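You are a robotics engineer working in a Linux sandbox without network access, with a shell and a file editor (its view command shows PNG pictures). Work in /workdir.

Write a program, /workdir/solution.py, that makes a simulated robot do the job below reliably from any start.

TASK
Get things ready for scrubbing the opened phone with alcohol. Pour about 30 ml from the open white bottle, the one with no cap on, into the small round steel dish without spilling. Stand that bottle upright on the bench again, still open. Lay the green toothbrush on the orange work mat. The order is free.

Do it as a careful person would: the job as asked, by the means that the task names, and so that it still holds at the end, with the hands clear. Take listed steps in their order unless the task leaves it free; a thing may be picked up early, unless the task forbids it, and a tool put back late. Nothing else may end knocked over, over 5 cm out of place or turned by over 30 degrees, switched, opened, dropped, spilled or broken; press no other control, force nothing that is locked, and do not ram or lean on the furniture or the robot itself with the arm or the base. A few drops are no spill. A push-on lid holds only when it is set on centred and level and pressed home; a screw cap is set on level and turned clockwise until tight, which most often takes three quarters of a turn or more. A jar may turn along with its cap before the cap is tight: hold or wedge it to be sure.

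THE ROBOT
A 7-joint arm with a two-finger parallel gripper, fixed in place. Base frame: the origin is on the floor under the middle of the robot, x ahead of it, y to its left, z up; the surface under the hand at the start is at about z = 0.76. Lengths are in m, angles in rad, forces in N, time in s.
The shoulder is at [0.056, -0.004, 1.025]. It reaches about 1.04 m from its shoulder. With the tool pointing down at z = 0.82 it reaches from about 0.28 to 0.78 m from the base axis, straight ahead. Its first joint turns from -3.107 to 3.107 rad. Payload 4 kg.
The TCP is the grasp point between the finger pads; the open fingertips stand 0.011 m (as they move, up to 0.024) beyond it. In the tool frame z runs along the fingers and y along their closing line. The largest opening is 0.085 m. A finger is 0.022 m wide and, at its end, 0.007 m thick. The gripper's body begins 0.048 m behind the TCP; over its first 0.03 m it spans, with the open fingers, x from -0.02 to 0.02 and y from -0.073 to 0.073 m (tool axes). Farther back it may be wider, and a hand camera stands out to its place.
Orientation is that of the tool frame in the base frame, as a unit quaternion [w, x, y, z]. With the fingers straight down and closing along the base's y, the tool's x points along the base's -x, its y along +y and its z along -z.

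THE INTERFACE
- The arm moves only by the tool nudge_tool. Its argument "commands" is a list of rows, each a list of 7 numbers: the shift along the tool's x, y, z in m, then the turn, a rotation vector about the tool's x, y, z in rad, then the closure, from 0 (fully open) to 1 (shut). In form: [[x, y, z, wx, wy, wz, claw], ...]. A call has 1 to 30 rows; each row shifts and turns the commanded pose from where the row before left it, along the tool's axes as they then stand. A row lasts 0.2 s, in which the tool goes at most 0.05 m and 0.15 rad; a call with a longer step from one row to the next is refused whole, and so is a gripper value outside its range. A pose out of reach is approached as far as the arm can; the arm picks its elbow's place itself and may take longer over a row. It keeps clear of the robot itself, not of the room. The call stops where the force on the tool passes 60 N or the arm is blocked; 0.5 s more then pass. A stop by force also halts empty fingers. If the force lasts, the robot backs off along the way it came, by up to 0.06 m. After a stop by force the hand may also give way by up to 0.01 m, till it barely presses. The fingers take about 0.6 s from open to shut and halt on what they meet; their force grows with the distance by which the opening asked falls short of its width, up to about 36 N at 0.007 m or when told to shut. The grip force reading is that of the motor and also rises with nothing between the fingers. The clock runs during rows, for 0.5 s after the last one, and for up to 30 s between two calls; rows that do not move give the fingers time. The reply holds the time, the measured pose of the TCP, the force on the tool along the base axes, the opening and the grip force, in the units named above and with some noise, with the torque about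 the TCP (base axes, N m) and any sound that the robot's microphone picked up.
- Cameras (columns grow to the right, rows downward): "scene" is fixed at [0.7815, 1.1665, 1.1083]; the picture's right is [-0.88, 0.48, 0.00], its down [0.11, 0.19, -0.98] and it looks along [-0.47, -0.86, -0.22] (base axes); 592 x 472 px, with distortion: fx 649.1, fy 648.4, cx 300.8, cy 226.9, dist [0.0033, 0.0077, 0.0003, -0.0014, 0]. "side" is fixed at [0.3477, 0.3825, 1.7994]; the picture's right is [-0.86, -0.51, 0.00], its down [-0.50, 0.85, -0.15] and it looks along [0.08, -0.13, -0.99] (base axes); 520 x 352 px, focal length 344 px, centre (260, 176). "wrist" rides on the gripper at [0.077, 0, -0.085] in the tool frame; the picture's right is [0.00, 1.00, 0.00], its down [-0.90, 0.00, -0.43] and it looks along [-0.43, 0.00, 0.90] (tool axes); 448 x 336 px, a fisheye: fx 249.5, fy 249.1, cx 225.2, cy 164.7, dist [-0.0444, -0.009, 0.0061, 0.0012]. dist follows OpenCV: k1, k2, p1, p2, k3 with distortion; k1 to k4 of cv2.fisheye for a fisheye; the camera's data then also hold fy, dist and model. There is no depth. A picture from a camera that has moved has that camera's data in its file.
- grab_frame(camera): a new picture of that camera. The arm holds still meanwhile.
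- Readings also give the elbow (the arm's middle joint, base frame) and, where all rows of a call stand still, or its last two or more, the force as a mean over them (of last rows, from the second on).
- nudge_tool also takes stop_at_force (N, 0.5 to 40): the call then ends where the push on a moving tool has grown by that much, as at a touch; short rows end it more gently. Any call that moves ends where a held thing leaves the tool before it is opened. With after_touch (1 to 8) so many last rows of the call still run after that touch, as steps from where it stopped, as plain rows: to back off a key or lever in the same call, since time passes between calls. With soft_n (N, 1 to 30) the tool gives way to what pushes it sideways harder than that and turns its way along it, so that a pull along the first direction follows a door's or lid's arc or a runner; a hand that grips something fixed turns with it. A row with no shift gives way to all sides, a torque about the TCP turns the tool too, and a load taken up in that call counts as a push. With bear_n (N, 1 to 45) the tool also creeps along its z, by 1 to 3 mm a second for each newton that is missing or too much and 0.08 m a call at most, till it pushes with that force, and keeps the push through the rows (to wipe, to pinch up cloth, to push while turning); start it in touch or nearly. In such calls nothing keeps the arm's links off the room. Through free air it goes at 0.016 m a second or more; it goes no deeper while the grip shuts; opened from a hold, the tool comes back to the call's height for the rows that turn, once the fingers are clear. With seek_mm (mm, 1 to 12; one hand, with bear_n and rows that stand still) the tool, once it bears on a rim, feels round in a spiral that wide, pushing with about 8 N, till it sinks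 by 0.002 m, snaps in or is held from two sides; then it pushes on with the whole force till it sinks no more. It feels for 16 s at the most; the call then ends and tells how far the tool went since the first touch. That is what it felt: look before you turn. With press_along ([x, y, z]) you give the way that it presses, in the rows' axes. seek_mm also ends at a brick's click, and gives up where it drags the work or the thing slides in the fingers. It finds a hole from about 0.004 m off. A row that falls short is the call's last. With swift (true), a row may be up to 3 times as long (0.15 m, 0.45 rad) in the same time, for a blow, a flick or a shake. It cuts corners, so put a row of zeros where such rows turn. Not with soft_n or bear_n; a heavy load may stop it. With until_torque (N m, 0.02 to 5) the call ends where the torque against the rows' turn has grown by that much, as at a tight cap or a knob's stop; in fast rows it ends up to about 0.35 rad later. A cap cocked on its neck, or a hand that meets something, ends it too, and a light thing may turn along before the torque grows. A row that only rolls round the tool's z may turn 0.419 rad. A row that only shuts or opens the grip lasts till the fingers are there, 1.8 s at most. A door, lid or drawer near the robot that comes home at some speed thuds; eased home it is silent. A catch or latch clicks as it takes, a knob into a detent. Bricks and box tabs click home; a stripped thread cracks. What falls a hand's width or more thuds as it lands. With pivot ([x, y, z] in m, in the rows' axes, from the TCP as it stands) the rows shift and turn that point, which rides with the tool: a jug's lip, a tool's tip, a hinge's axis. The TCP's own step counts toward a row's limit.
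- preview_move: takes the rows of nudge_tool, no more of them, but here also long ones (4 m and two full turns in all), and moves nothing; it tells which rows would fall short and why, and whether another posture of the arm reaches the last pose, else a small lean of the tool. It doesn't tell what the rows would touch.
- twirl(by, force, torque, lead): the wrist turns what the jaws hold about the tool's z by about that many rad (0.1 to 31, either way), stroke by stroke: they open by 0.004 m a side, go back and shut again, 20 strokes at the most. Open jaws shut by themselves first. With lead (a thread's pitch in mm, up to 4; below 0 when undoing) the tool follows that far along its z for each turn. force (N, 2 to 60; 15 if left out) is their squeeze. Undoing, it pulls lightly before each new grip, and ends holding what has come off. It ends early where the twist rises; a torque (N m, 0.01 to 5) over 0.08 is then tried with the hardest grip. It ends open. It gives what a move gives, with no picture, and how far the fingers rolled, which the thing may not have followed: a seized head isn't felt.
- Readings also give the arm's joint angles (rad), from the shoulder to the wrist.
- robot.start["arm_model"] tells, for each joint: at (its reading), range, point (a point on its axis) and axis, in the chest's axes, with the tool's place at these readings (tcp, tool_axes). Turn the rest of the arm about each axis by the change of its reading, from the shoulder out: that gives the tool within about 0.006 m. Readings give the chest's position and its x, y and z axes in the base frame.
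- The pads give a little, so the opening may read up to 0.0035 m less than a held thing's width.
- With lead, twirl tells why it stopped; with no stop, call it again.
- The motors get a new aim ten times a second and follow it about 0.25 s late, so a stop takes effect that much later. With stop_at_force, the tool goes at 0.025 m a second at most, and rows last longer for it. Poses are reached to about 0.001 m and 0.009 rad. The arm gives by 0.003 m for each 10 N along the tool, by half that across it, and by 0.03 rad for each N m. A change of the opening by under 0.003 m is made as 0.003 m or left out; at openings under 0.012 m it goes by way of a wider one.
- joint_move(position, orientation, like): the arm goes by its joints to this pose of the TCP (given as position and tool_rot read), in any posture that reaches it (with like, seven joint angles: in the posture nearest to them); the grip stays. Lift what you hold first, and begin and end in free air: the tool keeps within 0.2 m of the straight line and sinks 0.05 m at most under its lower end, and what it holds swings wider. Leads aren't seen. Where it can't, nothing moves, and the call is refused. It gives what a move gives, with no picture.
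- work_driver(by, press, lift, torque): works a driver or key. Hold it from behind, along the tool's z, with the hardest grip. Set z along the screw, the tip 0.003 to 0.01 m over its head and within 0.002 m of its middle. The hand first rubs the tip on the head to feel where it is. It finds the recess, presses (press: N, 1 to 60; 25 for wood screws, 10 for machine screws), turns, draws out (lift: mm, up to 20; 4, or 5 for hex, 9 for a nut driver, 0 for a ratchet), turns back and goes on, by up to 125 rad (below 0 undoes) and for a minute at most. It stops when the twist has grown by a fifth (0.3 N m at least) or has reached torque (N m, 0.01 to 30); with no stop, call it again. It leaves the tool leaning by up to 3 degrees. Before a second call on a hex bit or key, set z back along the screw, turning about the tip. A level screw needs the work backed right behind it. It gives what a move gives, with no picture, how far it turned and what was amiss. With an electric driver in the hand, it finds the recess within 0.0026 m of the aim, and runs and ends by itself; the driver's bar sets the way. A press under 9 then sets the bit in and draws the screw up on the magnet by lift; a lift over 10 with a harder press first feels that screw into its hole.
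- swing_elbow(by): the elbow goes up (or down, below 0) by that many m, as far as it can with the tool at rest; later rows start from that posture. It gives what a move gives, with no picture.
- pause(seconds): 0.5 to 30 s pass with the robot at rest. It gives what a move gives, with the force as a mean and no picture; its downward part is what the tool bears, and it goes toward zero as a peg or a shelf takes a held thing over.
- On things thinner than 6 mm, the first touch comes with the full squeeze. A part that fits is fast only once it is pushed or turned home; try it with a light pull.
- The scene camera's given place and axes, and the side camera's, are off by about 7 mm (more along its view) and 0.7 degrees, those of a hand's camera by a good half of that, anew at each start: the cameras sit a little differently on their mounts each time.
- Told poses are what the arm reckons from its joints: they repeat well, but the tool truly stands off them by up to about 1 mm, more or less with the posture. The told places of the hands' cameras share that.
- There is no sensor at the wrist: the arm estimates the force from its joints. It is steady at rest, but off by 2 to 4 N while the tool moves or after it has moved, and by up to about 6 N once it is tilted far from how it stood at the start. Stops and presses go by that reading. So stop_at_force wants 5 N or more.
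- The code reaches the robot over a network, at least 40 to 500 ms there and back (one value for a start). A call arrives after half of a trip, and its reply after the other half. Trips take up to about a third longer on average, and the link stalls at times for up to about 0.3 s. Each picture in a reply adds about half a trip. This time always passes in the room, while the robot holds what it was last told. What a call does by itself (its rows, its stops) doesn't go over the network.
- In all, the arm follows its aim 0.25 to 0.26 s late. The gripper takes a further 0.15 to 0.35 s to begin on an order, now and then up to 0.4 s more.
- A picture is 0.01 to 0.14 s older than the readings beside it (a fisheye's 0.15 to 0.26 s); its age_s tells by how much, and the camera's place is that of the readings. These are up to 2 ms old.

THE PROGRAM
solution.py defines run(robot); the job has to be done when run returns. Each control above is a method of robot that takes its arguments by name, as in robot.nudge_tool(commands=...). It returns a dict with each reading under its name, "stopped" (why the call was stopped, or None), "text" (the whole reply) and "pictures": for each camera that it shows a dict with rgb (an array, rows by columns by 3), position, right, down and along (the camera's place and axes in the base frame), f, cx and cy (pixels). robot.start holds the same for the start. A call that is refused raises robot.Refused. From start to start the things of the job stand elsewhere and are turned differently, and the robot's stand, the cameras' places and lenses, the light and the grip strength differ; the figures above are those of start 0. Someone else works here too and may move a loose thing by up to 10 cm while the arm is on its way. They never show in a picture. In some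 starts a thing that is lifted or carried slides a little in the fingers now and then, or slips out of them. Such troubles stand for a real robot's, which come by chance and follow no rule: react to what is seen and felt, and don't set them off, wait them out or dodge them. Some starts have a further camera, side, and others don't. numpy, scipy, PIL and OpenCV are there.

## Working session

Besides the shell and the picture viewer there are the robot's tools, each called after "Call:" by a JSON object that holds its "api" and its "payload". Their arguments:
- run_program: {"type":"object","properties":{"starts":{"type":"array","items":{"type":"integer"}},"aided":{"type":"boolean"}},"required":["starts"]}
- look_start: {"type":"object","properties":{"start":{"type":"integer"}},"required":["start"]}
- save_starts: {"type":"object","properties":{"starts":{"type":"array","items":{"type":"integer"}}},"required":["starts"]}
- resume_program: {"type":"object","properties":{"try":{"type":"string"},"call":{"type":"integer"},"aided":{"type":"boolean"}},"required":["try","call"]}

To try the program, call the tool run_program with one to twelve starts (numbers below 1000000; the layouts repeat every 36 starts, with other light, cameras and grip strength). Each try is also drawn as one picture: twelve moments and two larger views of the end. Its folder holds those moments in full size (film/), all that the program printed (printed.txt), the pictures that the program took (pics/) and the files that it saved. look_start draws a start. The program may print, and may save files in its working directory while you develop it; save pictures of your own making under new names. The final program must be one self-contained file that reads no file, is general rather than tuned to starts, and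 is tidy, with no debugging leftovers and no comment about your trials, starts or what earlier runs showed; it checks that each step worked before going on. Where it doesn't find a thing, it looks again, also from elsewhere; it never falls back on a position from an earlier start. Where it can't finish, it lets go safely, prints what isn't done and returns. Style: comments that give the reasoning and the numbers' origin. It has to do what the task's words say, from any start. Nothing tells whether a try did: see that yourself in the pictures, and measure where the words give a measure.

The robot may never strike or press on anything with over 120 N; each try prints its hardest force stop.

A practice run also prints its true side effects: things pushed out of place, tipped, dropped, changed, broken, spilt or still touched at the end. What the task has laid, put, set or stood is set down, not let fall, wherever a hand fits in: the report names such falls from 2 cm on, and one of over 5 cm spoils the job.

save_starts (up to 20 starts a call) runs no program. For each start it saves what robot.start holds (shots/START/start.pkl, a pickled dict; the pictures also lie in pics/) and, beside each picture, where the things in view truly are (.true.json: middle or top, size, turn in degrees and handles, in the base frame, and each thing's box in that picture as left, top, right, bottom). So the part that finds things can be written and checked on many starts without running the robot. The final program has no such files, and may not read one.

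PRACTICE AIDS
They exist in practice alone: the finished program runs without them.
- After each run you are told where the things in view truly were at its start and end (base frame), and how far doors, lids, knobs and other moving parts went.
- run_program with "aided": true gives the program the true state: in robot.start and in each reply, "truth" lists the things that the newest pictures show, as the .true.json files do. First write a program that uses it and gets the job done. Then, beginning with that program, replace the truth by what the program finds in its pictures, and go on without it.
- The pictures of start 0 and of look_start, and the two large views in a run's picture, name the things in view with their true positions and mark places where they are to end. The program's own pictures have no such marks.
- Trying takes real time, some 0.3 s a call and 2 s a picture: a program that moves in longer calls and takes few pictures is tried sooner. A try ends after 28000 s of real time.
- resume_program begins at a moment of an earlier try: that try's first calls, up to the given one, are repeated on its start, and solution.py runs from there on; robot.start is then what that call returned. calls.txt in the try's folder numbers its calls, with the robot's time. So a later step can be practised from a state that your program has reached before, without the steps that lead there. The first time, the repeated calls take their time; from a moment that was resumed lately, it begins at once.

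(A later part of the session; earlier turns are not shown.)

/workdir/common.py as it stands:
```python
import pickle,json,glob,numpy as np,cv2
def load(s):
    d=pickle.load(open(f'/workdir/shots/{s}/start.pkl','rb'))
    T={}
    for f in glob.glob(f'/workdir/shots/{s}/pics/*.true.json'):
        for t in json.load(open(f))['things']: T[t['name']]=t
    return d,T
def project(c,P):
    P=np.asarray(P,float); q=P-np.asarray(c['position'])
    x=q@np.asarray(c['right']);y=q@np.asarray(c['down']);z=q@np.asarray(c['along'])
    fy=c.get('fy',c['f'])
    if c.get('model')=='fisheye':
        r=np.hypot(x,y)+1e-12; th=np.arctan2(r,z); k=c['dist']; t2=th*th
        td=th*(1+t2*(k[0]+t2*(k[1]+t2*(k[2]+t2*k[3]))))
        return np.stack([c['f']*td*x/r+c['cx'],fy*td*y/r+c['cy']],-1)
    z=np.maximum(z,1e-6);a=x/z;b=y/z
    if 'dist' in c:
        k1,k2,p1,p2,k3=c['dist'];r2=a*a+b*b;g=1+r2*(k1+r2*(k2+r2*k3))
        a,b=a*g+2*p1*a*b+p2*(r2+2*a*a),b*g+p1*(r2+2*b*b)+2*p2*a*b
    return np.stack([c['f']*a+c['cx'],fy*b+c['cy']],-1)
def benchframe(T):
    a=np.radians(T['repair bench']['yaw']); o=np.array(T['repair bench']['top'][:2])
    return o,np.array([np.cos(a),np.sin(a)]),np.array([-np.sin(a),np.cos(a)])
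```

```bash
cd /workdir && cat src/30_arm.py src/40_room.py
```

```text
# ---------------------------------------------------------------- the arm

OPEN = 0.085


def hand_axes(heading, pitch):
    """Tool axes with the fingers pointing `pitch` below level toward `heading`, closing sideways,
    the camera on top. Takes arrays too."""
    heading, pitch = np.broadcast_arrays(heading, pitch)
    level = np.stack([np.cos(heading), np.sin(heading), 0 * heading], -1)
    c, s = np.cos(pitch)[..., None], np.sin(pitch)[..., None]
    x, z = s * level + c * UP, c * level - s * UP
    return np.stack([x, np.cross(z, x), z], -1)


def stack(poses):
    return np.array([place for place, _ in poses]), np.array([axes for _, axes in poses])


def raised(pose, height):
    return pose[0] + height * UP, pose[1]


def between(start, end, count):
    """`count` poses (place, axes) on the straight way from one pose to another, the last one included."""
    spin = Rot.from_matrix(end[1] @ np.swapaxes(start[1], -1, -2)).as_rotvec()
    return [(start[0] + (end[0] - start[0]) * k, turn(spin * k) @ start[1]) for k in np.arange(1, count + 1) / count]


class Chain:
    """The arm's kinematics from its told model, for many postures (n by 7) at once."""

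    def __init__(self, start):
        model = start["arm_model"]
        chest, origin = np.array(start["chest axes"]).T, np.array(start["chest position"])
        self.told = np.array(model["at"])
        self.low, self.high = np.array(model["range"]).T
        self.points = np.array(model["point"]) @ chest.T + origin
        self.axes = unit(np.array(model["axis"]) @ chest.T)
        self.tcp = chest @ model["tcp"] + origin
        self.tool = Rot.from_matrix(chest @ np.array(model["tool_axes"]).T).as_matrix()
        self.shoulder, elbow, wrist = self.points[1::2]
        self.upper, self.fore, self.hand = map(np.linalg.norm, (elbow - self.shoulder, wrist - elbow, self.tcp - wrist))

    def forward(self, q):
        """The TCP, the tool's axes, and each joint's point and axis."""
        rot, shift = np.tile(np.eye(3), (len(q), 1, 1)), np.zeros((len(q), 3))
        points, axes = [], []
        for point, axis, angle in zip(self.points, self.axes, (q - self.told).T):
            points.append(rot @ point + shift)
            axes.append(rot @ axis)
            rot = rot @ turn(np.outer(angle, axis))
            shift = points[-1] - rot @ point
        return rot @ self.tcp + shift, rot @ self.tool, np.stack(points, 1), np.stack(axes, 1)

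    def follow(self, q, place, axes, rounds, swivel=None):
        """Postures that reach the poses with the least joint motion, as nudge_tool's do, and what they
        miss by (m; a radian counts as the 0.3 m from wrist to TCP). `swivel` pins the third joint."""
        for _ in range(rounds + 1):
            tcp, tool, points, spins = self.forward(q)
            miss = np.c_[place - tcp, 0.3 * Rot.from_matrix(axes @ tool.transpose(0, 2, 1)).as_rotvec()]
            jacobian = np.concatenate([np.cross(spins, tcp[:, None] - points), 0.3 * spins], 2)
            if swivel is not None:
                jacobian[:, 2] = 0
            gram = jacobian.transpose(0, 2, 1) @ jacobian + 1e-4 * np.eye(6)
            step = (jacobian @ np.linalg.solve(gram, miss[..., None]))[..., 0]
            step /= np.maximum(1, np.abs(step).max(1, keepdims=True) / 0.4)
            q = np.clip(q + step, self.low, self.high)
        return q, np.linalg.norm(miss, axis=1)

    def upright(self, place, axes):
        """Postures with the arm in the upright plane through its wrist, elbow up; exact where the fingers lie in
        that plane too, but for their roll. The elbow's bend is 0 for a pose out of reach."""
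        upper, fore = self.upper, self.fore
        to_wrist = place - self.hand * axes[..., 2] - self.shoulder
        span = np.linalg.norm(to_wrist, axis=-1)
        bend = np.arccos(np.clip((span ** 2 - upper ** 2 - fore ** 2) / (2 * upper * fore), -1, 1))
        lean = np.arccos(to_wrist[..., 2] / span) - np.arctan2(fore * np.sin(bend), upper + fore * np.cos(bend))
        q = np.zeros((*span.shape, 7))
        q[..., 0], q[..., 1], q[..., 3] = np.arctan2(to_wrist[..., 1], to_wrist[..., 0]), lean, bend
        q[..., 5] = np.arccos(axes[..., 2, 2]) - lean - bend
        return q

    def posture(self, place, axes, swivel):
        """Elbow-up postures for the poses with the third joint at `swivel` and the wrist not turned over."""
        q = self.upright(place, axes)
        # The elbow is swivelled in steps, so that it stays up.
        for part in (0, 0.25, 0.5, 0.75, 1):
            q[:, 2] = part * np.asarray(swivel)
            q, miss = self.follow(q, place, axes, 8, swivel)
        over = np.abs(q[:, 4]) > np.pi / 2 + 0.3
        q[over, 4:] = (q[over, 4:] * [1, -1, 1] + [2 * np.pi, np.pi, 2 * np.pi]) % (2 * np.pi) - np.pi
        return q, miss


class Arm:
    """The robot's controls in terms of poses (place, axes) in the base frame."""

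    def __init__(self, robot):
        self.robot = robot
        self.chain = Chain(robot.start)
        self.reading = robot.start
        self.claw = 0.0
        self.mount = np.zeros(6)

    @property
    def pose(self):
        w, x, y, z = self.reading["tool_rot"]
        return np.array(self.reading["position"]), Rot.from_quat([x, y, z, w]).as_matrix()

    @property
    def joints(self):
        return np.array(self.reading["joint angles"])

    @property
    def gap(self):
        return self.reading["finger_gap"]

    def call(self, control, **arguments):
        try:
            self.reading = getattr(self.robot, control)(**arguments)
        except self.robot.Refused as refusal:
            raise Trouble(f"{control} was refused: {refusal}") from refusal

    def missed(self, pose):
        """Why the last call didn't get to the pose, or None. The bounds are several times the arm's told accuracy."""
        place, axes = self.pose
        short = np.linalg.norm(place - pose[0]) > 0.008 or Rot.from_matrix(axes.T @ pose[1]).magnitude() > 0.05
        return self.reading["stopped"] or ("it fell short" if short else None)

    def run_rows(self, poses, **options):
        """One row for each pose. Returns why the arm didn't get to the end, or None."""
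        for first in range(0, len(poses), 30):
            rows = [[*(axes.T @ (to_place - place)).tolist(), *Rot.from_matrix(axes.T @ to_axes).as_rotvec().tolist(),
                     self.claw]
                    for (place, axes), (to_place, to_axes) in itertools.pairwise([self.pose, *poses[first:first + 30]])]
            self.call("nudge_tool", commands=rows, **options)
            if why := self.missed(poses[first + len(rows) - 1]):
                return why
        return None

    def way(self, poses, step):
        """Poses from the present one through the given ones, `step` m and 4 * `step` rad apart at most."""
        rows, start = [], self.pose
        for end in poses:
            angle = Rot.from_matrix(start[1].T @ end[1]).magnitude()
            rows += between(start, end, int(max(np.linalg.norm(end[0] - start[0]), angle / 4) / step) + 1)
            start = end
        return rows

    def move(self, *poses, step=0.03, **options):
        """Through the poses on straight lines, and check that the last one was reached."""
        if why := self.run_rows(self.way(poses, step), **options):
            raise Trouble(f"the hand didn't get to {poses[-1][0].round(3)} ({why})")

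    def swing(self, pose, posture):
        """By the joints to a pose, in that posture."""
        x, y, z, w = Rot.from_matrix(pose[1]).as_quat().tolist()
        arguments = dict(position=pose[0].tolist(), orientation=[w, x, y, z], like=posture.tolist())
        try:
            self.call("joint_move", **arguments)
        except Trouble:
            # The joints' way may bulge too far. After going straight there, only the posture is left to change.
            DEBUG('refused')
            self.run_rows(self.way([pose], 0.03))
            self.call("joint_move", **arguments)
        if why := self.missed(pose):
            raise Trouble(f"the arm didn't swing to {pose[0].round(3)} ({why})")

    def grip(self, gap):
        """Open or shut to that gap; 0 is the firmest grip."""
        if self.claw != 1 - gap / OPEN:
            self.claw = 1 - gap / OPEN
            self.call("nudge_tool", commands=[[0, 0, 0, 0, 0, 0, self.claw]])

    def picture(self, camera):
        """A new picture. It may be 0.26 s old, so the arm first comes to rest."""
        self.call("pause", seconds=0.5)
        return self.robot.grab_frame(camera=camera)["pictures"][camera]

    def look(self):
        return View(self.picture("wrist"), self.mount)
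# ---------------------------------------------------------------- keeping clear

# The microscope and a wall shelf overhang the mat's left side, and are too dark and smooth for the stereo above.
# These boxes are their measured outlines: ranges of right and ahead in the bench's frame, and of z.
FIXTURES = np.array([
    [(-0.19, -0.088), (-0.125, 0.035), (1.025, 1.115)],   # head
    [(-0.16, -0.11), (-0.02, 0.025), (1.115, 1.155)],     # photo port
    [(-0.195, -0.085), (-0.19, -0.15), (1.11, 1.17)],     # eyepieces
    [(-0.19, -0.088), (-0.15, -0.11), (1.06, 1.155)],     # their tubes
    [(-0.21, -0.06), (-0.092, -0.055), (1.03, 1.065)],    # zoom knobs
    [(-0.19, -0.092), (-0.055, 0.04), (0.875, 1.03)],     # tube
    [(-0.19, -0.088), (0.04, 0.152), (0.925, 1.035)],     # focus block
    [(-0.13, -0.05), (-0.02, 0.085), (0.922, 0.938)],     # lamp's plate
    [(-0.13, -0.075), (0.085, 0.12), (0.922, 0.938)],     # its bracket
    [(-0.09, -0.047), (0.033, 0.072), (0.888, 0.925)],    # lamp
    [(-0.34, -0.19), (0.108, 0.148), (0.975, 1.015)],     # boom
    [(-0.6, -0.34), (-0.01, 0.148), (BENCH_Z, 1.13)],     # post
    [(-0.6, -0.19), (-0.2, 0.2), (BENCH_Z, 0.94)],        # foot and the lamp's lead
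    [(-0.6, -0.213), (-0.182, 0.0), (1.22, 1.24)],        # shelf
    [(-0.6, -0.213), (-0.17, -0.015), (1.19, 1.22)],      # hub under it
    [(-0.6, -0.235), (-0.16, -0.02), (BENCH_Z, 1.19)],    # leads that hang from the hub
])
# Boxes, spheres and stereo each overstate sizes by some millimetres, so a score a little below 0 still passes.
LEAST_SCORE = -0.008
# From this far right in the bench's frame the hand may turn freely: it is 0.2 m from the fixtures.
FREE_RIGHT = 0.15
# The mast on the robot's own stand.
MAST = np.array([-0.055, 0.172, 0.0])


def hand_spheres(gap):
    """Spheres (x, y, z, radius in the tool frame) that cover the hand at that opening. The fingers follow
    the gripper's told sizes; the rest is sized from the scene camera's pictures."""
    g = gap / 2
    finger = [(g + 0.005, 0.008, 0.013), (g + 0.01, -0.018, 0.016),
              (0.034 + 0.55 * g, -0.048, 0.02), (0.03 + 0.5 * g, -0.072, 0.024)]
    body = [(0, 0, z, 0.046) for z in (-0.095, -0.14, -0.19, -0.24)] + [(-0.05, 0, -0.11, 0.03)]
    camera = [(0.085, 0, -0.098, 0.024)] + [(0.055, y, -0.16, 0.026) for y in (-0.03, 0, 0.03)]
    return np.array([(0, side * y, z, r) for y, z, r in finger for side in (-1, 1)] + body + camera)


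class Room:
    """What the arm has to keep clear of: the fixtures, and columns under the given points."""

    def __init__(self, bench, tops):
        self.bench = bench
        heights = np.arange(BENCH_Z + 0.01, BENCH_Z + 0.25, 0.008)
        columns = [np.c_[tops[tops[:, 2] > z, :2], np.full((tops[:, 2] > z).sum(), z)] for z in heights]
        self.things = cKDTree(np.unique(np.round(np.concatenate([tops, *columns]) / 0.004), axis=0) * 0.004)

    def distance(self, points):
        to_things = self.things.query(points, distance_upper_bound=0.13)[0]
        return np.minimum(fixture_distance(self.bench, points), to_things)


def fixture_distance(bench, points):
    local = bench.local(points)[..., None, :]
    return np.linalg.norm(local - np.clip(local, FIXTURES[..., 0], FIXTURES[..., 1]), axis=-1).min(-1)


def hand_gaps(bench, places, axes, opening):
    """The gap that each of the hand's spheres leaves to the fixtures, with the TCP at those places."""
    return [fixture_distance(bench, places + axes @ sphere[:3]) - sphere[3] for sphere in hand_spheres(opening)]


def way_out(chain, bench, pose, opening, barred):
    """Poses through which the hand, without turning, gets from wherever it starts to the free space right of the
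    fixtures: the cheapest way on a lattice of 0.015 m that never leads down from the start or to a barred place."""
    place, axes = pose
    cell = np.array([2, 12, 0])
    cells = np.moveaxis(np.indices((36, 25, 20)), 0, -1)
    places = place + 0.015 * (cells - cell) @ np.array([bench.right, bench.ahead, UP])
    gaps = hand_gaps(bench, places, axes, opening)
    # The arm halts where the hand comes within 0.16 m of its mast or 0.17 m of its own axis.
    gaps += [np.linalg.norm(flat(places - MAST), axis=-1) - 0.16, np.linalg.norm(flat(places), axis=-1) - 0.17]
    gaps += [np.linalg.norm(places - spot, axis=-1) - 0.03 for spot in barred]
    # The cost grows e-fold for each 0.012 m of closeness, which is about how well the bench's place is known so far.
    cost = 1 + 100 * np.exp(-np.array(gaps) / 0.012).sum(0)
    # Reach ends where the elbow gets straight or, high up, where the wrist can bend down no farther.
    q = chain.upright(places, axes)
    spare = np.minimum(q[..., 3] - 0.3, chain.high[5] - 0.1 - q[..., 5])
    cost += np.where(spare > 0, 30 * np.exp(-np.abs(spare) / 0.1), 1e6)
    to_go = np.where(bench.local(places)[..., 0] > FREE_RIGHT, cost, np.inf)
    for _ in range(60):
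        to_go = np.minimum(to_go, ndimage.minimum_filter(to_go, 3) + cost)
    way = []
    while cost[tuple(cell)] < to_go[tuple(cell)] < np.inf:
        near = cells[np.abs(cells - cell).max(-1) == 1]
        cell = near[to_go[tuple(near.T)].argmin()]
        way.append((places[tuple(cell)], axes))
    return way


def clearance(chain, room, q, spheres):
    """For each posture, the least gap (m) left by the arm's links and by spheres that ride with the tool."""
    tcp, tool, points, _ = chain.forward(q)
    centres = tcp[:, None] + spheres[:, :3] @ tool.transpose(0, 2, 1)
    shoulder, elbow, wrist = (points[:, None, k] for k in (1, 3, 5))
    links = np.concatenate([elbow + (end - elbow) * np.linspace(0, 1, 6)[:, None] for end in (shoulder, wrist)], 1)
    # The links are 0.055 m thick round their axes. As the elbow's way is only foreseen, not commanded,
    # they get 0.01 m more, and what room they have beyond that counts half.
    spare = room.distance(links).min(1) - 0.065
    return np.min([(room.distance(centres) - spheres[:, 3]).min(1), spare, spare / 2], 0)


def rate(chain, room, q, routes, bodies):
    """A score for each route (a list of poses) when followed by nudge_tool from its posture in q; `bodies` gives
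    the spheres of hand and load at each pose. The score is the least gap, of which more than 0.03 m earns
    nothing, less a little for joints that come near their limits or travel far."""
    gap, margin, travel = np.full(len(q), 0.03), np.full(len(q), np.inf), np.zeros(len(q))
    for k, body in enumerate(bodies):
        last = q
        q, miss = chain.follow(q, *stack([route[k] for route in routes]), 4)
        step = np.abs(q - last).max(1)
        # A joint that leaps between neighbouring poses marks a singular posture, where the arm would lag.
        gap = np.where((miss < 0.002) & (step < 0.8), np.minimum(gap, clearance(chain, room, q, body)), -1.0)
        margin = np.minimum(margin, np.minimum(q - chain.low, chain.high - q).min(1))
        travel += step
    return gap - 0.1 * np.maximum(0, 0.35 - margin) - 0.001 * travel


def rank(chain, room, choices, route, bodies):
    """(score, choice, posture to begin in) for each choice, the best first; route(choice) gives its poses."""
    # The elbow on top, or swung to the right, away from the microscope.
    swivels = [0.0, -0.5, -1.0]
    routes = [poses for choice in choices for poses in [route(choice)] * len(swivels)]
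    q, _ = chain.posture(*stack([poses[0] for poses in routes]), np.tile(swivels, len(choices)))
    scores = rate(chain, room, q, routes, bodies).reshape(len(choices), -1)
    q = q.reshape(len(choices), -1, 7)
    return [(scores[k].max(), choices[k], q[k, scores[k].argmax()]) for k in np.argsort(-scores.max(1))]
```

```bash
cd /workdir && cat src/60_job.py; cat t_out.py; cat build.sh
```

```text
# ---------------------------------------------------------------- the job

# Places to look from, in the bench's frame: right, ahead, z, and the fingers' heading and pitch in degrees. All are
# 0.17 m or more from the fixtures and above all else. Between them they see each spot within reach from two sides.
HOME = (0.17, -0.08, 1.05, 0, 65)
STATIONS = [(0.32, 0.02, 1.0, -15, 55), (0.22, 0.12, 1.0, 55, 50), (0.11, 0.02, 1.0, 15, 60)]
OTHER_STATIONS = [(0.36, 0.1, 1.0, 25, 50), (0.16, 0.08, 1.0, 5, 45), (0.14, -0.04, 1.0, 30, 50)]
TRIES = 5
# At this height the hand is 0.08 m over the tallest things on the bench.
FREE_Z = 0.978
# The push (N) that counts as a touch: twice what the force reading is off by in motion.
TOUCH = 8
# What passes for "about": a top-up of less than this would be too thin a stream and creep down the neck.
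LEEWAY_ML = 5.0


class Job:
    def __init__(self, robot):
        self.arm = Arm(robot)
        self.bench = self.mat = self.room = self.views = self.tops = self.grid = None
        self.first_ml = self.last_tilt = None
        self.poured = 0.0

    # ------------------------------------------------ finding the way about

    def get_bearings(self):
        """Find the mat, and with it the fixtures."""
        arm = self.arm
        pics = arm.robot.start["pictures"]
        for _ in range(TRIES):
            # The side camera, where there is one, looks straight down and places the mat best.
            # The hand camera sharpens that, unless the microscope fills its view.
            self.bench = (find_mat([View(pics.get("side", pics["scene"])), View(pics["wrist"])])
                          or find_mat([View(pics["scene"])]))
            if self.bench is not None:
                self.room = Room(self.bench, np.zeros((0, 3)))
                return
            # From higher up the hand camera sees more, and the hand hides less.
            arm.move(raised(arm.pose, 0.03), step=0.01, stop_at_force=TOUCH)
            pics = {camera: arm.picture(camera) for camera in pics}
        raise Trouble("the orange mat isn't to be seen")

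    def get_clear(self):
        """Take the hand away from the fixtures, among which it may start, feeling for anything unforeseen."""
        arm, barred = self.arm, []
        if self.bench.local(arm.pose[0])[0] > FREE_RIGHT:
            return
        # Nearly shut, the hand is 0.04 m slimmer; but its fingertips then stand out 0.013 m more.
        opening = 0.02 if min(hand_gaps(self.bench, *arm.pose, 0.02)[:4]) > 0.015 else OPEN
        arm.grip(opening)
        for _ in range(2 * TRIES):
            start = arm.pose
            way = way_out(arm.chain, self.bench, start, opening, barred)
            DEBUG('way', opening, len(way), self.bench.local(start[0]))
            if not arm.run_rows(way, stop_at_force=TOUCH) or self.swing_gap(self.station(*HOME)[1]) > 0.025:
                return
            DEBUG('barred', arm.reading['text'])
            # It touched something or met a limit: go back a step, and keep away from where it was heading.
            reached = np.linalg.norm(stack(way)[0] - arm.pose[0], axis=1).argmin()
            back = [start, *way][reached]
            barred.append(way[reached][0] + 0.5 * (way[reached][0] - back[0]))
            arm.run_rows([back])
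        raise Trouble("the hand is hemmed in")

    def station(self, right, ahead, z, heading, pitch):
        """A place to look from, as its pose and the arm's posture there."""
        axes = hand_axes(self.bench.heading + np.radians(heading), np.radians(pitch))
        pose = self.bench.place(right, ahead, z), axes
        return pose, self.arm.chain.posture(*stack([pose]), 0.0)[0][0]

    def swing_gap(self, *postures):
        """The least gap that the arm would leave in going through those postures by its joints, up to 0.03 m."""
        q = np.concatenate([np.linspace(a, b, 12) for a, b in itertools.pairwise([self.arm.joints, *postures])])
        return min(0.03, clearance(self.arm.chain, self.room, q, hand_spheres(OPEN)).min())

    def travel(self, pose, posture):
        """By the joints to a pose: directly, or by way of home where that leaves more room."""
        home = self.station(*HOME)
        DEBUG('travel', self.swing_gap(home[1], posture), self.swing_gap(posture))
        if self.swing_gap(home[1], posture) > self.swing_gap(posture) + 0.002:
            self.arm.swing(*home)
        self.arm.swing(pose, posture)

    def survey(self, stations):
        """Look over the bench. From each station there are three views 35 mm apart, for the stereo."""
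        arm = self.arm
        arm.grip(OPEN)
        self.travel(*self.station(*HOME))
        groups = [[arm.picture("wrist")]]
        for station in stations:
            (place, axes), posture = self.station(*station)
            self.travel((place, axes), posture)
            groups.append([arm.picture("wrist")])
            for side in (axes[:, 1], axes[:, 0]):
                arm.move((place + 0.035 * side, axes))
                groups[-1].append(arm.picture("wrist"))
        pics = [group[0] for group in groups]
        first = self.views is None
        if first:
            # The grid covers the part of the bench that the views share, at about their resolution.
            shared = Grid(self.bench.place(0.18, 0.13, 0), (0.62, 0.56), 0.00125, self.bench.right)
            arm.mount, misfit = calibrate(pics, shared)
            DEBUG('misfit', misfit)
            # A good fit leaves about 1 mm.
            if misfit > 0.002:
                raise Trouble("the hand camera's views don't agree")
        views = [View(pic, arm.mount) for pic in pics]
        self.mat = find_mat(views)
        if self.mat is None:
            raise Trouble("the orange mat isn't to be seen")
        if first:
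            self.bench = self.mat
        self.views = views
        # Things are sought on all of the bench that the arm can reach.
        self.grid = Grid(self.bench.place(0.17, 0.12, 0), (0.76, 0.66), 0.002, self.bench.right)
        triplets = [[View(pic, arm.mount) for pic in group] for group in groups[1:]]
        points = np.concatenate([raised_points(view, others) for view, *others in triplets])
        # The fixtures overhang the bench, so their own points mustn't become columns.
        self.tops = tops_of(points[fixture_distance(self.bench, points) > 0.035])
        self.room = Room(self.bench, self.tops)

    def attempt(self, step):
        """Run a step till it works; after each failure look over the bench anew, from other places in turn."""
        for count in range(TRIES):
            try:
                if count or self.views is None:
                    self.survey(OTHER_STATIONS if count in (2, 4) else STATIONS)
                step()
                return True
            except Trouble as trouble:
                print(f"Looking again: {trouble}.")
        return False

    # ------------------------------------------------ the pour

    def pour(self):
        arm = self.arm
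        bottle, dish = find_bottle(self.views, self.grid), find_dish(self.views, self.grid)
        if bottle is None or dish is None:
            raise Trouble(f"the {'open bottle' if bottle is None else 'dish'} isn't to be seen")
        # The stereo draws things up to 0.01 m too wide. The dish's place is known to 3 mm and needs less
        # margin than the stereo's findings, so its rim is entered 0.01 m low.
        others = self.tops[(np.linalg.norm(flat(self.tops - bottle), axis=1) > BOTTLE_RADIUS + 0.015)
                           & (np.linalg.norm(flat(self.tops - dish), axis=1) > DISH_RADIUS + 0.012)]
        room = Room(self.bench, np.concatenate([others, dish - 0.01 * UP + DISH_RADIUS * spokes(UP, 24)]))
        plans = [plan_pour(arm.chain, room, bottle, dish, hold) for hold in HOLDS]
        # The flatter hold is only taken where room is short and it gives more.
        tight = plans[0][0] < min(0.012, plans[1][0] - 0.002)
        (score, (heading, way), posture), hold = plans[int(tight)], HOLDS[int(tight)]
        DEBUG('plan', score, np.degrees([heading - self.bench.heading, way[0] - self.bench.heading, hold.pitch]), way[1], posture)
        if score < LEAST_SCORE:
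            raise Trouble("there is no room to pour")
        arm.grip(BOTTLE_OPENING)
        self.travel(way_in(bottle, heading)[0], posture)
        # The bottle is looked at again at each stage, since it may have been moved meanwhile.
        bottle = self.standing_mouth(arm.look(), bottle)
        try:
            arm.move(way_in(bottle, heading)[1], step=0.02)
            bottle = self.standing_mouth(arm.look(), bottle)
            for _ in range(TRIES):
                bottle = self.gauge(bottle, heading)
                if self.poured > WANTED_ML - LEEWAY_ML:
                    return
                bottle = self.pour_once(bottle, heading, dish, hold, way)
            raise Trouble("the dish still hasn't got enough")
        finally:
            place, axes = arm.pose
            back = place - 0.07 * axes[:, 2], axes
            arm.run_rows(arm.way([back, raised(back, max(0, FREE_Z - back[0][2]))], 0.02))

    def standing_mouth(self, view, guess):
        mouth = fit_mouth(view, flat(guess) + (BENCH_Z + BOTTLE_HEIGHT) * UP, UP, 0.008, 0.004)
        if mouth is None:
            raise Trouble("the bottle isn't standing where it was")
        return mouth

    def gauge(self, bottle, heading):
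        """Look into the standing bottle and bring `poured` up to date. Returns the bottle's place."""
        amounts = []
        for height in PEEK_HEIGHTS:
            self.arm.move(peek_pose(bottle, heading, height), step=0.012)
            view = self.arm.look()
            bottle = self.standing_mouth(view, bottle)
            level = liquid_level(view, bottle)
            DEBUG('level', bottle[2], level and millilitres(level))
            if level is None:
                continue
            # A glint could pass for the liquid's edge, but not at the same level from two heights.
            alike = [ml for ml in amounts if abs(ml - millilitres(level)) < 2.5]
            amounts.append(millilitres(level))
            if alike:
                now = (alike[0] + amounts[-1]) / 2
                if self.last_tilt is None:
                    self.first_ml = now
                self.poured = self.first_ml - now
                return bottle
        raise Trouble("the liquid's level isn't to be seen")

    def holds_bottle(self):
        return abs(self.arm.gap - 2 * BOTTLE_RADIUS) < 0.006

    def held_mouth(self, view, hold):
        """The centre of the held bottle's rim in the tool frame, or None."""
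        place, axes = self.arm.pose
        # A bottle slides down, not up: the search covers 8 mm above to 32 mm below its proper place.
        mouth = fit_mouth(view, place + axes @ (hold.mouth - 0.012 * hold.up), axes @ hold.up, 0.01, 0.02)
        DEBUG('held', None if mouth is None else 1000 * (axes.T @ (mouth - place) - hold.mouth), self.arm.gap)
        return None if mouth is None else axes.T @ (mouth - place)

    def pour_once(self, bottle, heading, dish, hold, way):
        """Take the bottle, pour, and stand it on the bench again. Returns its place."""
        arm = self.arm
        top = pour_angle(self.first_ml - WANTED_ML)
        if self.last_tilt is not None:
            # A top-up goes beyond the last tilt by as much as that fell short.
            top += self.last_tilt - pour_angle(self.first_ml - self.poured)
        grasp = grasp_pose(bottle, heading, hold)
        arm.move(grasp, step=0.012)
        trail = []

        def tilted(degrees):
            return [pour_pose(dish, hold, way, mouth, tilt) for tilt in np.radians(degrees)]

        def carry(*poses):
            """Move, and check that the bottle sits as it did: 2 mm at its mouth could be 1.7 degrees, or 8 ml."""
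            trail.extend(poses)
            arm.move(*poses, step=0.015)
            view = arm.look()
            now = self.held_mouth(view, hold)
            if now is None or np.linalg.norm(now - mouth) > 0.002:
                raise Slipped
            return view

        try:
            arm.grip(0)
            mouth = self.held_mouth(arm.look(), hold) if self.holds_bottle() else None
            if mouth is None or np.linalg.norm(mouth - hold.mouth) > 0.006:
                raise Trouble("the fingers didn't close on the bottle as they should")
            carry(raised(grasp, CARRY_HEIGHT))
            carry(*tilted([0]))
            # 20 degrees short of the top nothing flows yet, and the dish is in view beside the bottle.
            dish = fit_dish(carry(*tilted(np.linspace(0, top - 20, 18)[1:])), dish)
            if dish is None:
                raise Trouble("the dish isn't where it was")
            # A slow start or end lets the liquid creep down the neck and drip beside the dish. So the last 20
            # degrees take a second each way, and 2.4 s at the top let the flow die down.
            self.last_tilt = top
            DEBUG('top', top)
            arm.run_rows(tilted(top - np.array([20, 20, 16, 12, 8, 4] + [0] * 13 + [4.5, 9, 13.5, 18])))
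        except Slipped:
            print("The bottle has shifted in the fingers; it is set down and taken anew.")
        finally:
            if trail and self.holds_bottle():
                bottle = self.put_back(trail, grasp, hold)
            arm.grip(BOTTLE_OPENING)
        return bottle

    def put_back(self, trail, grasp, hold):
        """Carry the bottle back along the trail and stand it where it was. Returns its place."""
        arm = self.arm
        arm.run_rows(arm.way(trail[::-1], 0.015))
        mouth = self.held_mouth(arm.look(), hold)
        # The foot may hang lower by as much as the mouth has shifted.
        hang = 0.03 if mouth is None else np.linalg.norm(mouth - hold.mouth)
        # Should something have been put in its place, the way by which the hand came is free.
        for back in (0, 0.08):
            pose = grasp[0] - back * unit(flat(grasp[1][:, 2])), grasp[1]
            arm.run_rows(arm.way([raised(grasp, CARRY_HEIGHT), raised(pose, CARRY_HEIGHT)], 0.01))
            # Down by touch, aimed 3 mm too low, which is what the arm gives under such a push.
            arm.run_rows(arm.way([raised(pose, -0.003)], 0.0015), stop_at_force=TOUCH)
            DEBUG('down', bool(arm.reading['stopped']), 1000 * (arm.pose[0] - pose[0]), arm.reading['contact_force'])
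            if arm.pose[0][2] - pose[0][2] < hang + 0.008 or not self.holds_bottle():
                break
        return pose[0]

    # ------------------------------------------------ the brush

    def lay_brush(self):
        arm = self.arm
        brush = find_brush(self.views, self.grid)
        if brush is None:
            raise Trouble("the toothbrush isn't to be seen")
        if lies_on_mat(self.views, self.mat, *brush):
            return
        strip = free_strip(self.views, self.mat)
        # The brush's own stereo points reach up to 0.025 m.
        room = Room(self.bench, self.tops[self.tops[:, 2] > BENCH_Z + 0.03])
        score, grip, posture = plan_brush(arm.chain, room, self.views, self.mat, brush, strip)
        DEBUG('brush', score, grip, posture)
        if score < LEAST_SCORE:
            raise Trouble("there is no room to take the toothbrush")
        arm.grip(OPEN)
        self.travel(raised(brush_poses(self.mat, brush, strip, grip)[0], HOVER), posture)
        middle, along = self.brush_below(arm.look(), brush[0])
        along = along * np.sign(along @ brush[1])
        # The plan holds for small corrections only.
        if np.linalg.norm(middle - brush[0]) > 0.012 or along @ brush[1] < np.cos(0.15):
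            raise Trouble("the toothbrush has been moved")
        take, leave = brush_poses(self.mat, (middle, along), strip, grip)
        try:
            arm.move(raised(take, 0.03), step=0.02)
            view = arm.look()
            handle = take[0] + (BRUSH_OUTLINE - TIP_REACH) * UP + np.outer(np.linspace(-0.015, 0.03, 10), take[1][:, 0])
            if view.sample(handle, is_green(view.rgb).astype(np.float32))[0].mean() < 0.6:
                raise Trouble("the toothbrush isn't between the fingers")
            arm.grip(BRUSH_OPENING)
            arm.move(take, step=0.004, stop_at_force=TOUCH)
            arm.grip(0)
            for pose in (raised(take, BRUSH_LIFT), raised(leave, BRUSH_LIFT)):
                self.check_brush_held()
                arm.move(pose, step=0.01)
                DEBUG('gap', arm.gap)
            self.check_brush_held()
            # If the brush has slid down in the fingers, it touches early and is let go there.
            arm.run_rows(arm.way([leave], 0.004), stop_at_force=TOUCH)
            DEBUG('laid', arm.reading['stopped'], arm.pose[0] - leave[0])
        finally:
            arm.grip(BRUSH_OPENING)
            arm.run_rows(arm.way([raised(arm.pose, take[0][2] + HOVER - arm.pose[0][2])], 0.02))
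            arm.grip(OPEN)
        view = arm.look()
        if not lies_on_mat([view], self.mat, *self.brush_below(view, strip[0])):
            raise Trouble("the toothbrush isn't fully on the mat")

    def check_brush_held(self):
        # The handle is 0.011 m wide in the fingers; empty, they close to under 0.002 m.
        if not 0.003 < self.arm.gap < 0.022:
            raise Trouble("the toothbrush isn't in the fingers")

    @staticmethod
    def brush_below(view, place):
        brush = find_brush([view], Grid(place, (0.3, 0.3), 0.0015))
        if brush is None:
            raise Trouble("the toothbrush isn't under the hand")
        return brush


def run(robot):
    job = Job(robot)
    try:
        job.get_bearings()
        job.get_clear()
    except Trouble as trouble:
        print(f"Not done: the pour and the toothbrush, since {trouble}.")
        return
    if not job.attempt(job.pour):
        print(f"Not done: the pour ({job.poured:.0f} ml measured so far).")
    elif job.poured > WANTED_ML + LEEWAY_ML:
        print(f"Not done as asked: {job.poured:.0f} ml went into the dish. The bottle stands on the bench again.")
    else:
        print(f"Poured {job.poured:.0f} ml into the dish; the bottle stands on the bench again.")
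    if job.attempt(job.lay_brush):
        print("The toothbrush lies on the mat.")
    else:
        print("Not done: the toothbrush isn't on the mat.")
exec(open('dev.py').read())
from common import load
import os
S=sorted(int(s) for s in os.listdir('shots'))
R=pickle.load(open('materr.pkl','rb')); E=R[('scene','wrist')]; E2=R[('side','wrist')]
rng=np.random.default_rng(0)
for s in S:
    d,T=load(s); m=truemat(T)
    w,x,y,z=d['tool_rot']; A=Rot.from_quat([x,y,z,w]).as_matrix(); p=np.array(d['position']); ch=Chain(d)
    if m.local(p)[0]>0.06: continue
    g0=min(hand_gaps(m,p,A,OPEN)); res=[]; ops=''
    for i,e in enumerate([np.zeros(5)]+(list(E2[rng.choice(100,4)])+list(E[rng.choice(100,6)]) if g0<0.015 else [])):
        a=np.radians(e[4]); f=Mat(m.place(e[2]/1e3,e[3]/1e3,0),turn([0,0,a])@m.right)
        op=0.02 if min(hand_gaps(f,p,A,0.02)[:4])>0.015 else OPEN; ops+='o' if op==OPEN else 'c'
        W=np.array([p]+[w[0] for w in way_out(ch,f,(p,A),op,[])])
        Wd=np.concatenate([np.linspace(a,b,4) for a,b in zip(W[:-1],W[1:])])
        G=np.array(hand_gaps(m,Wd,A,op)); G0=np.array(hand_gaps(m,p,A,OPEN))
        res.append((G.min(1)-np.minimum(G0,0)).min())   # how much deeper than at the start
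        if i==0: W0=W
    q=np.array([d['joint angles']]); miss=0
    for pt in W0:
        q,ms=ch.follow(q,pt[None],A[None],4); miss=max(miss,ms[0])
    mast=np.linalg.norm(flat(W0-MAST),axis=1).min()
    if min(res)<-1e-3 or miss>1e-3 or mast<0.185 or 'o' in ops or s==1028:
        print('%4d'%s,m.local(p).round(2),'g0 %3.0f'%(g0*1e3),ops,'n',len(W0),'end',m.local(W0[-1]).round(2),'mast %.2f miss %.3f'%(mast,miss),(np.array(res)*1e3).round().astype(int).tolist())
#!/bin/bash
# build.sh dev|final
cd /workdir
python - "$1" <<'P'
import sys,glob
parts=[open(f).read().strip('\n') for f in sorted(glob.glob('src/*.py'))]
s='\n\n\n'.join(parts)+'\n'
if sys.argv[1]=='dev': s+=open('rec.py').read()
else: s=''.join(l for l in s.splitlines(True) if 'DEBUG' not in l)
open('solution.py','w').write(s)
P
```

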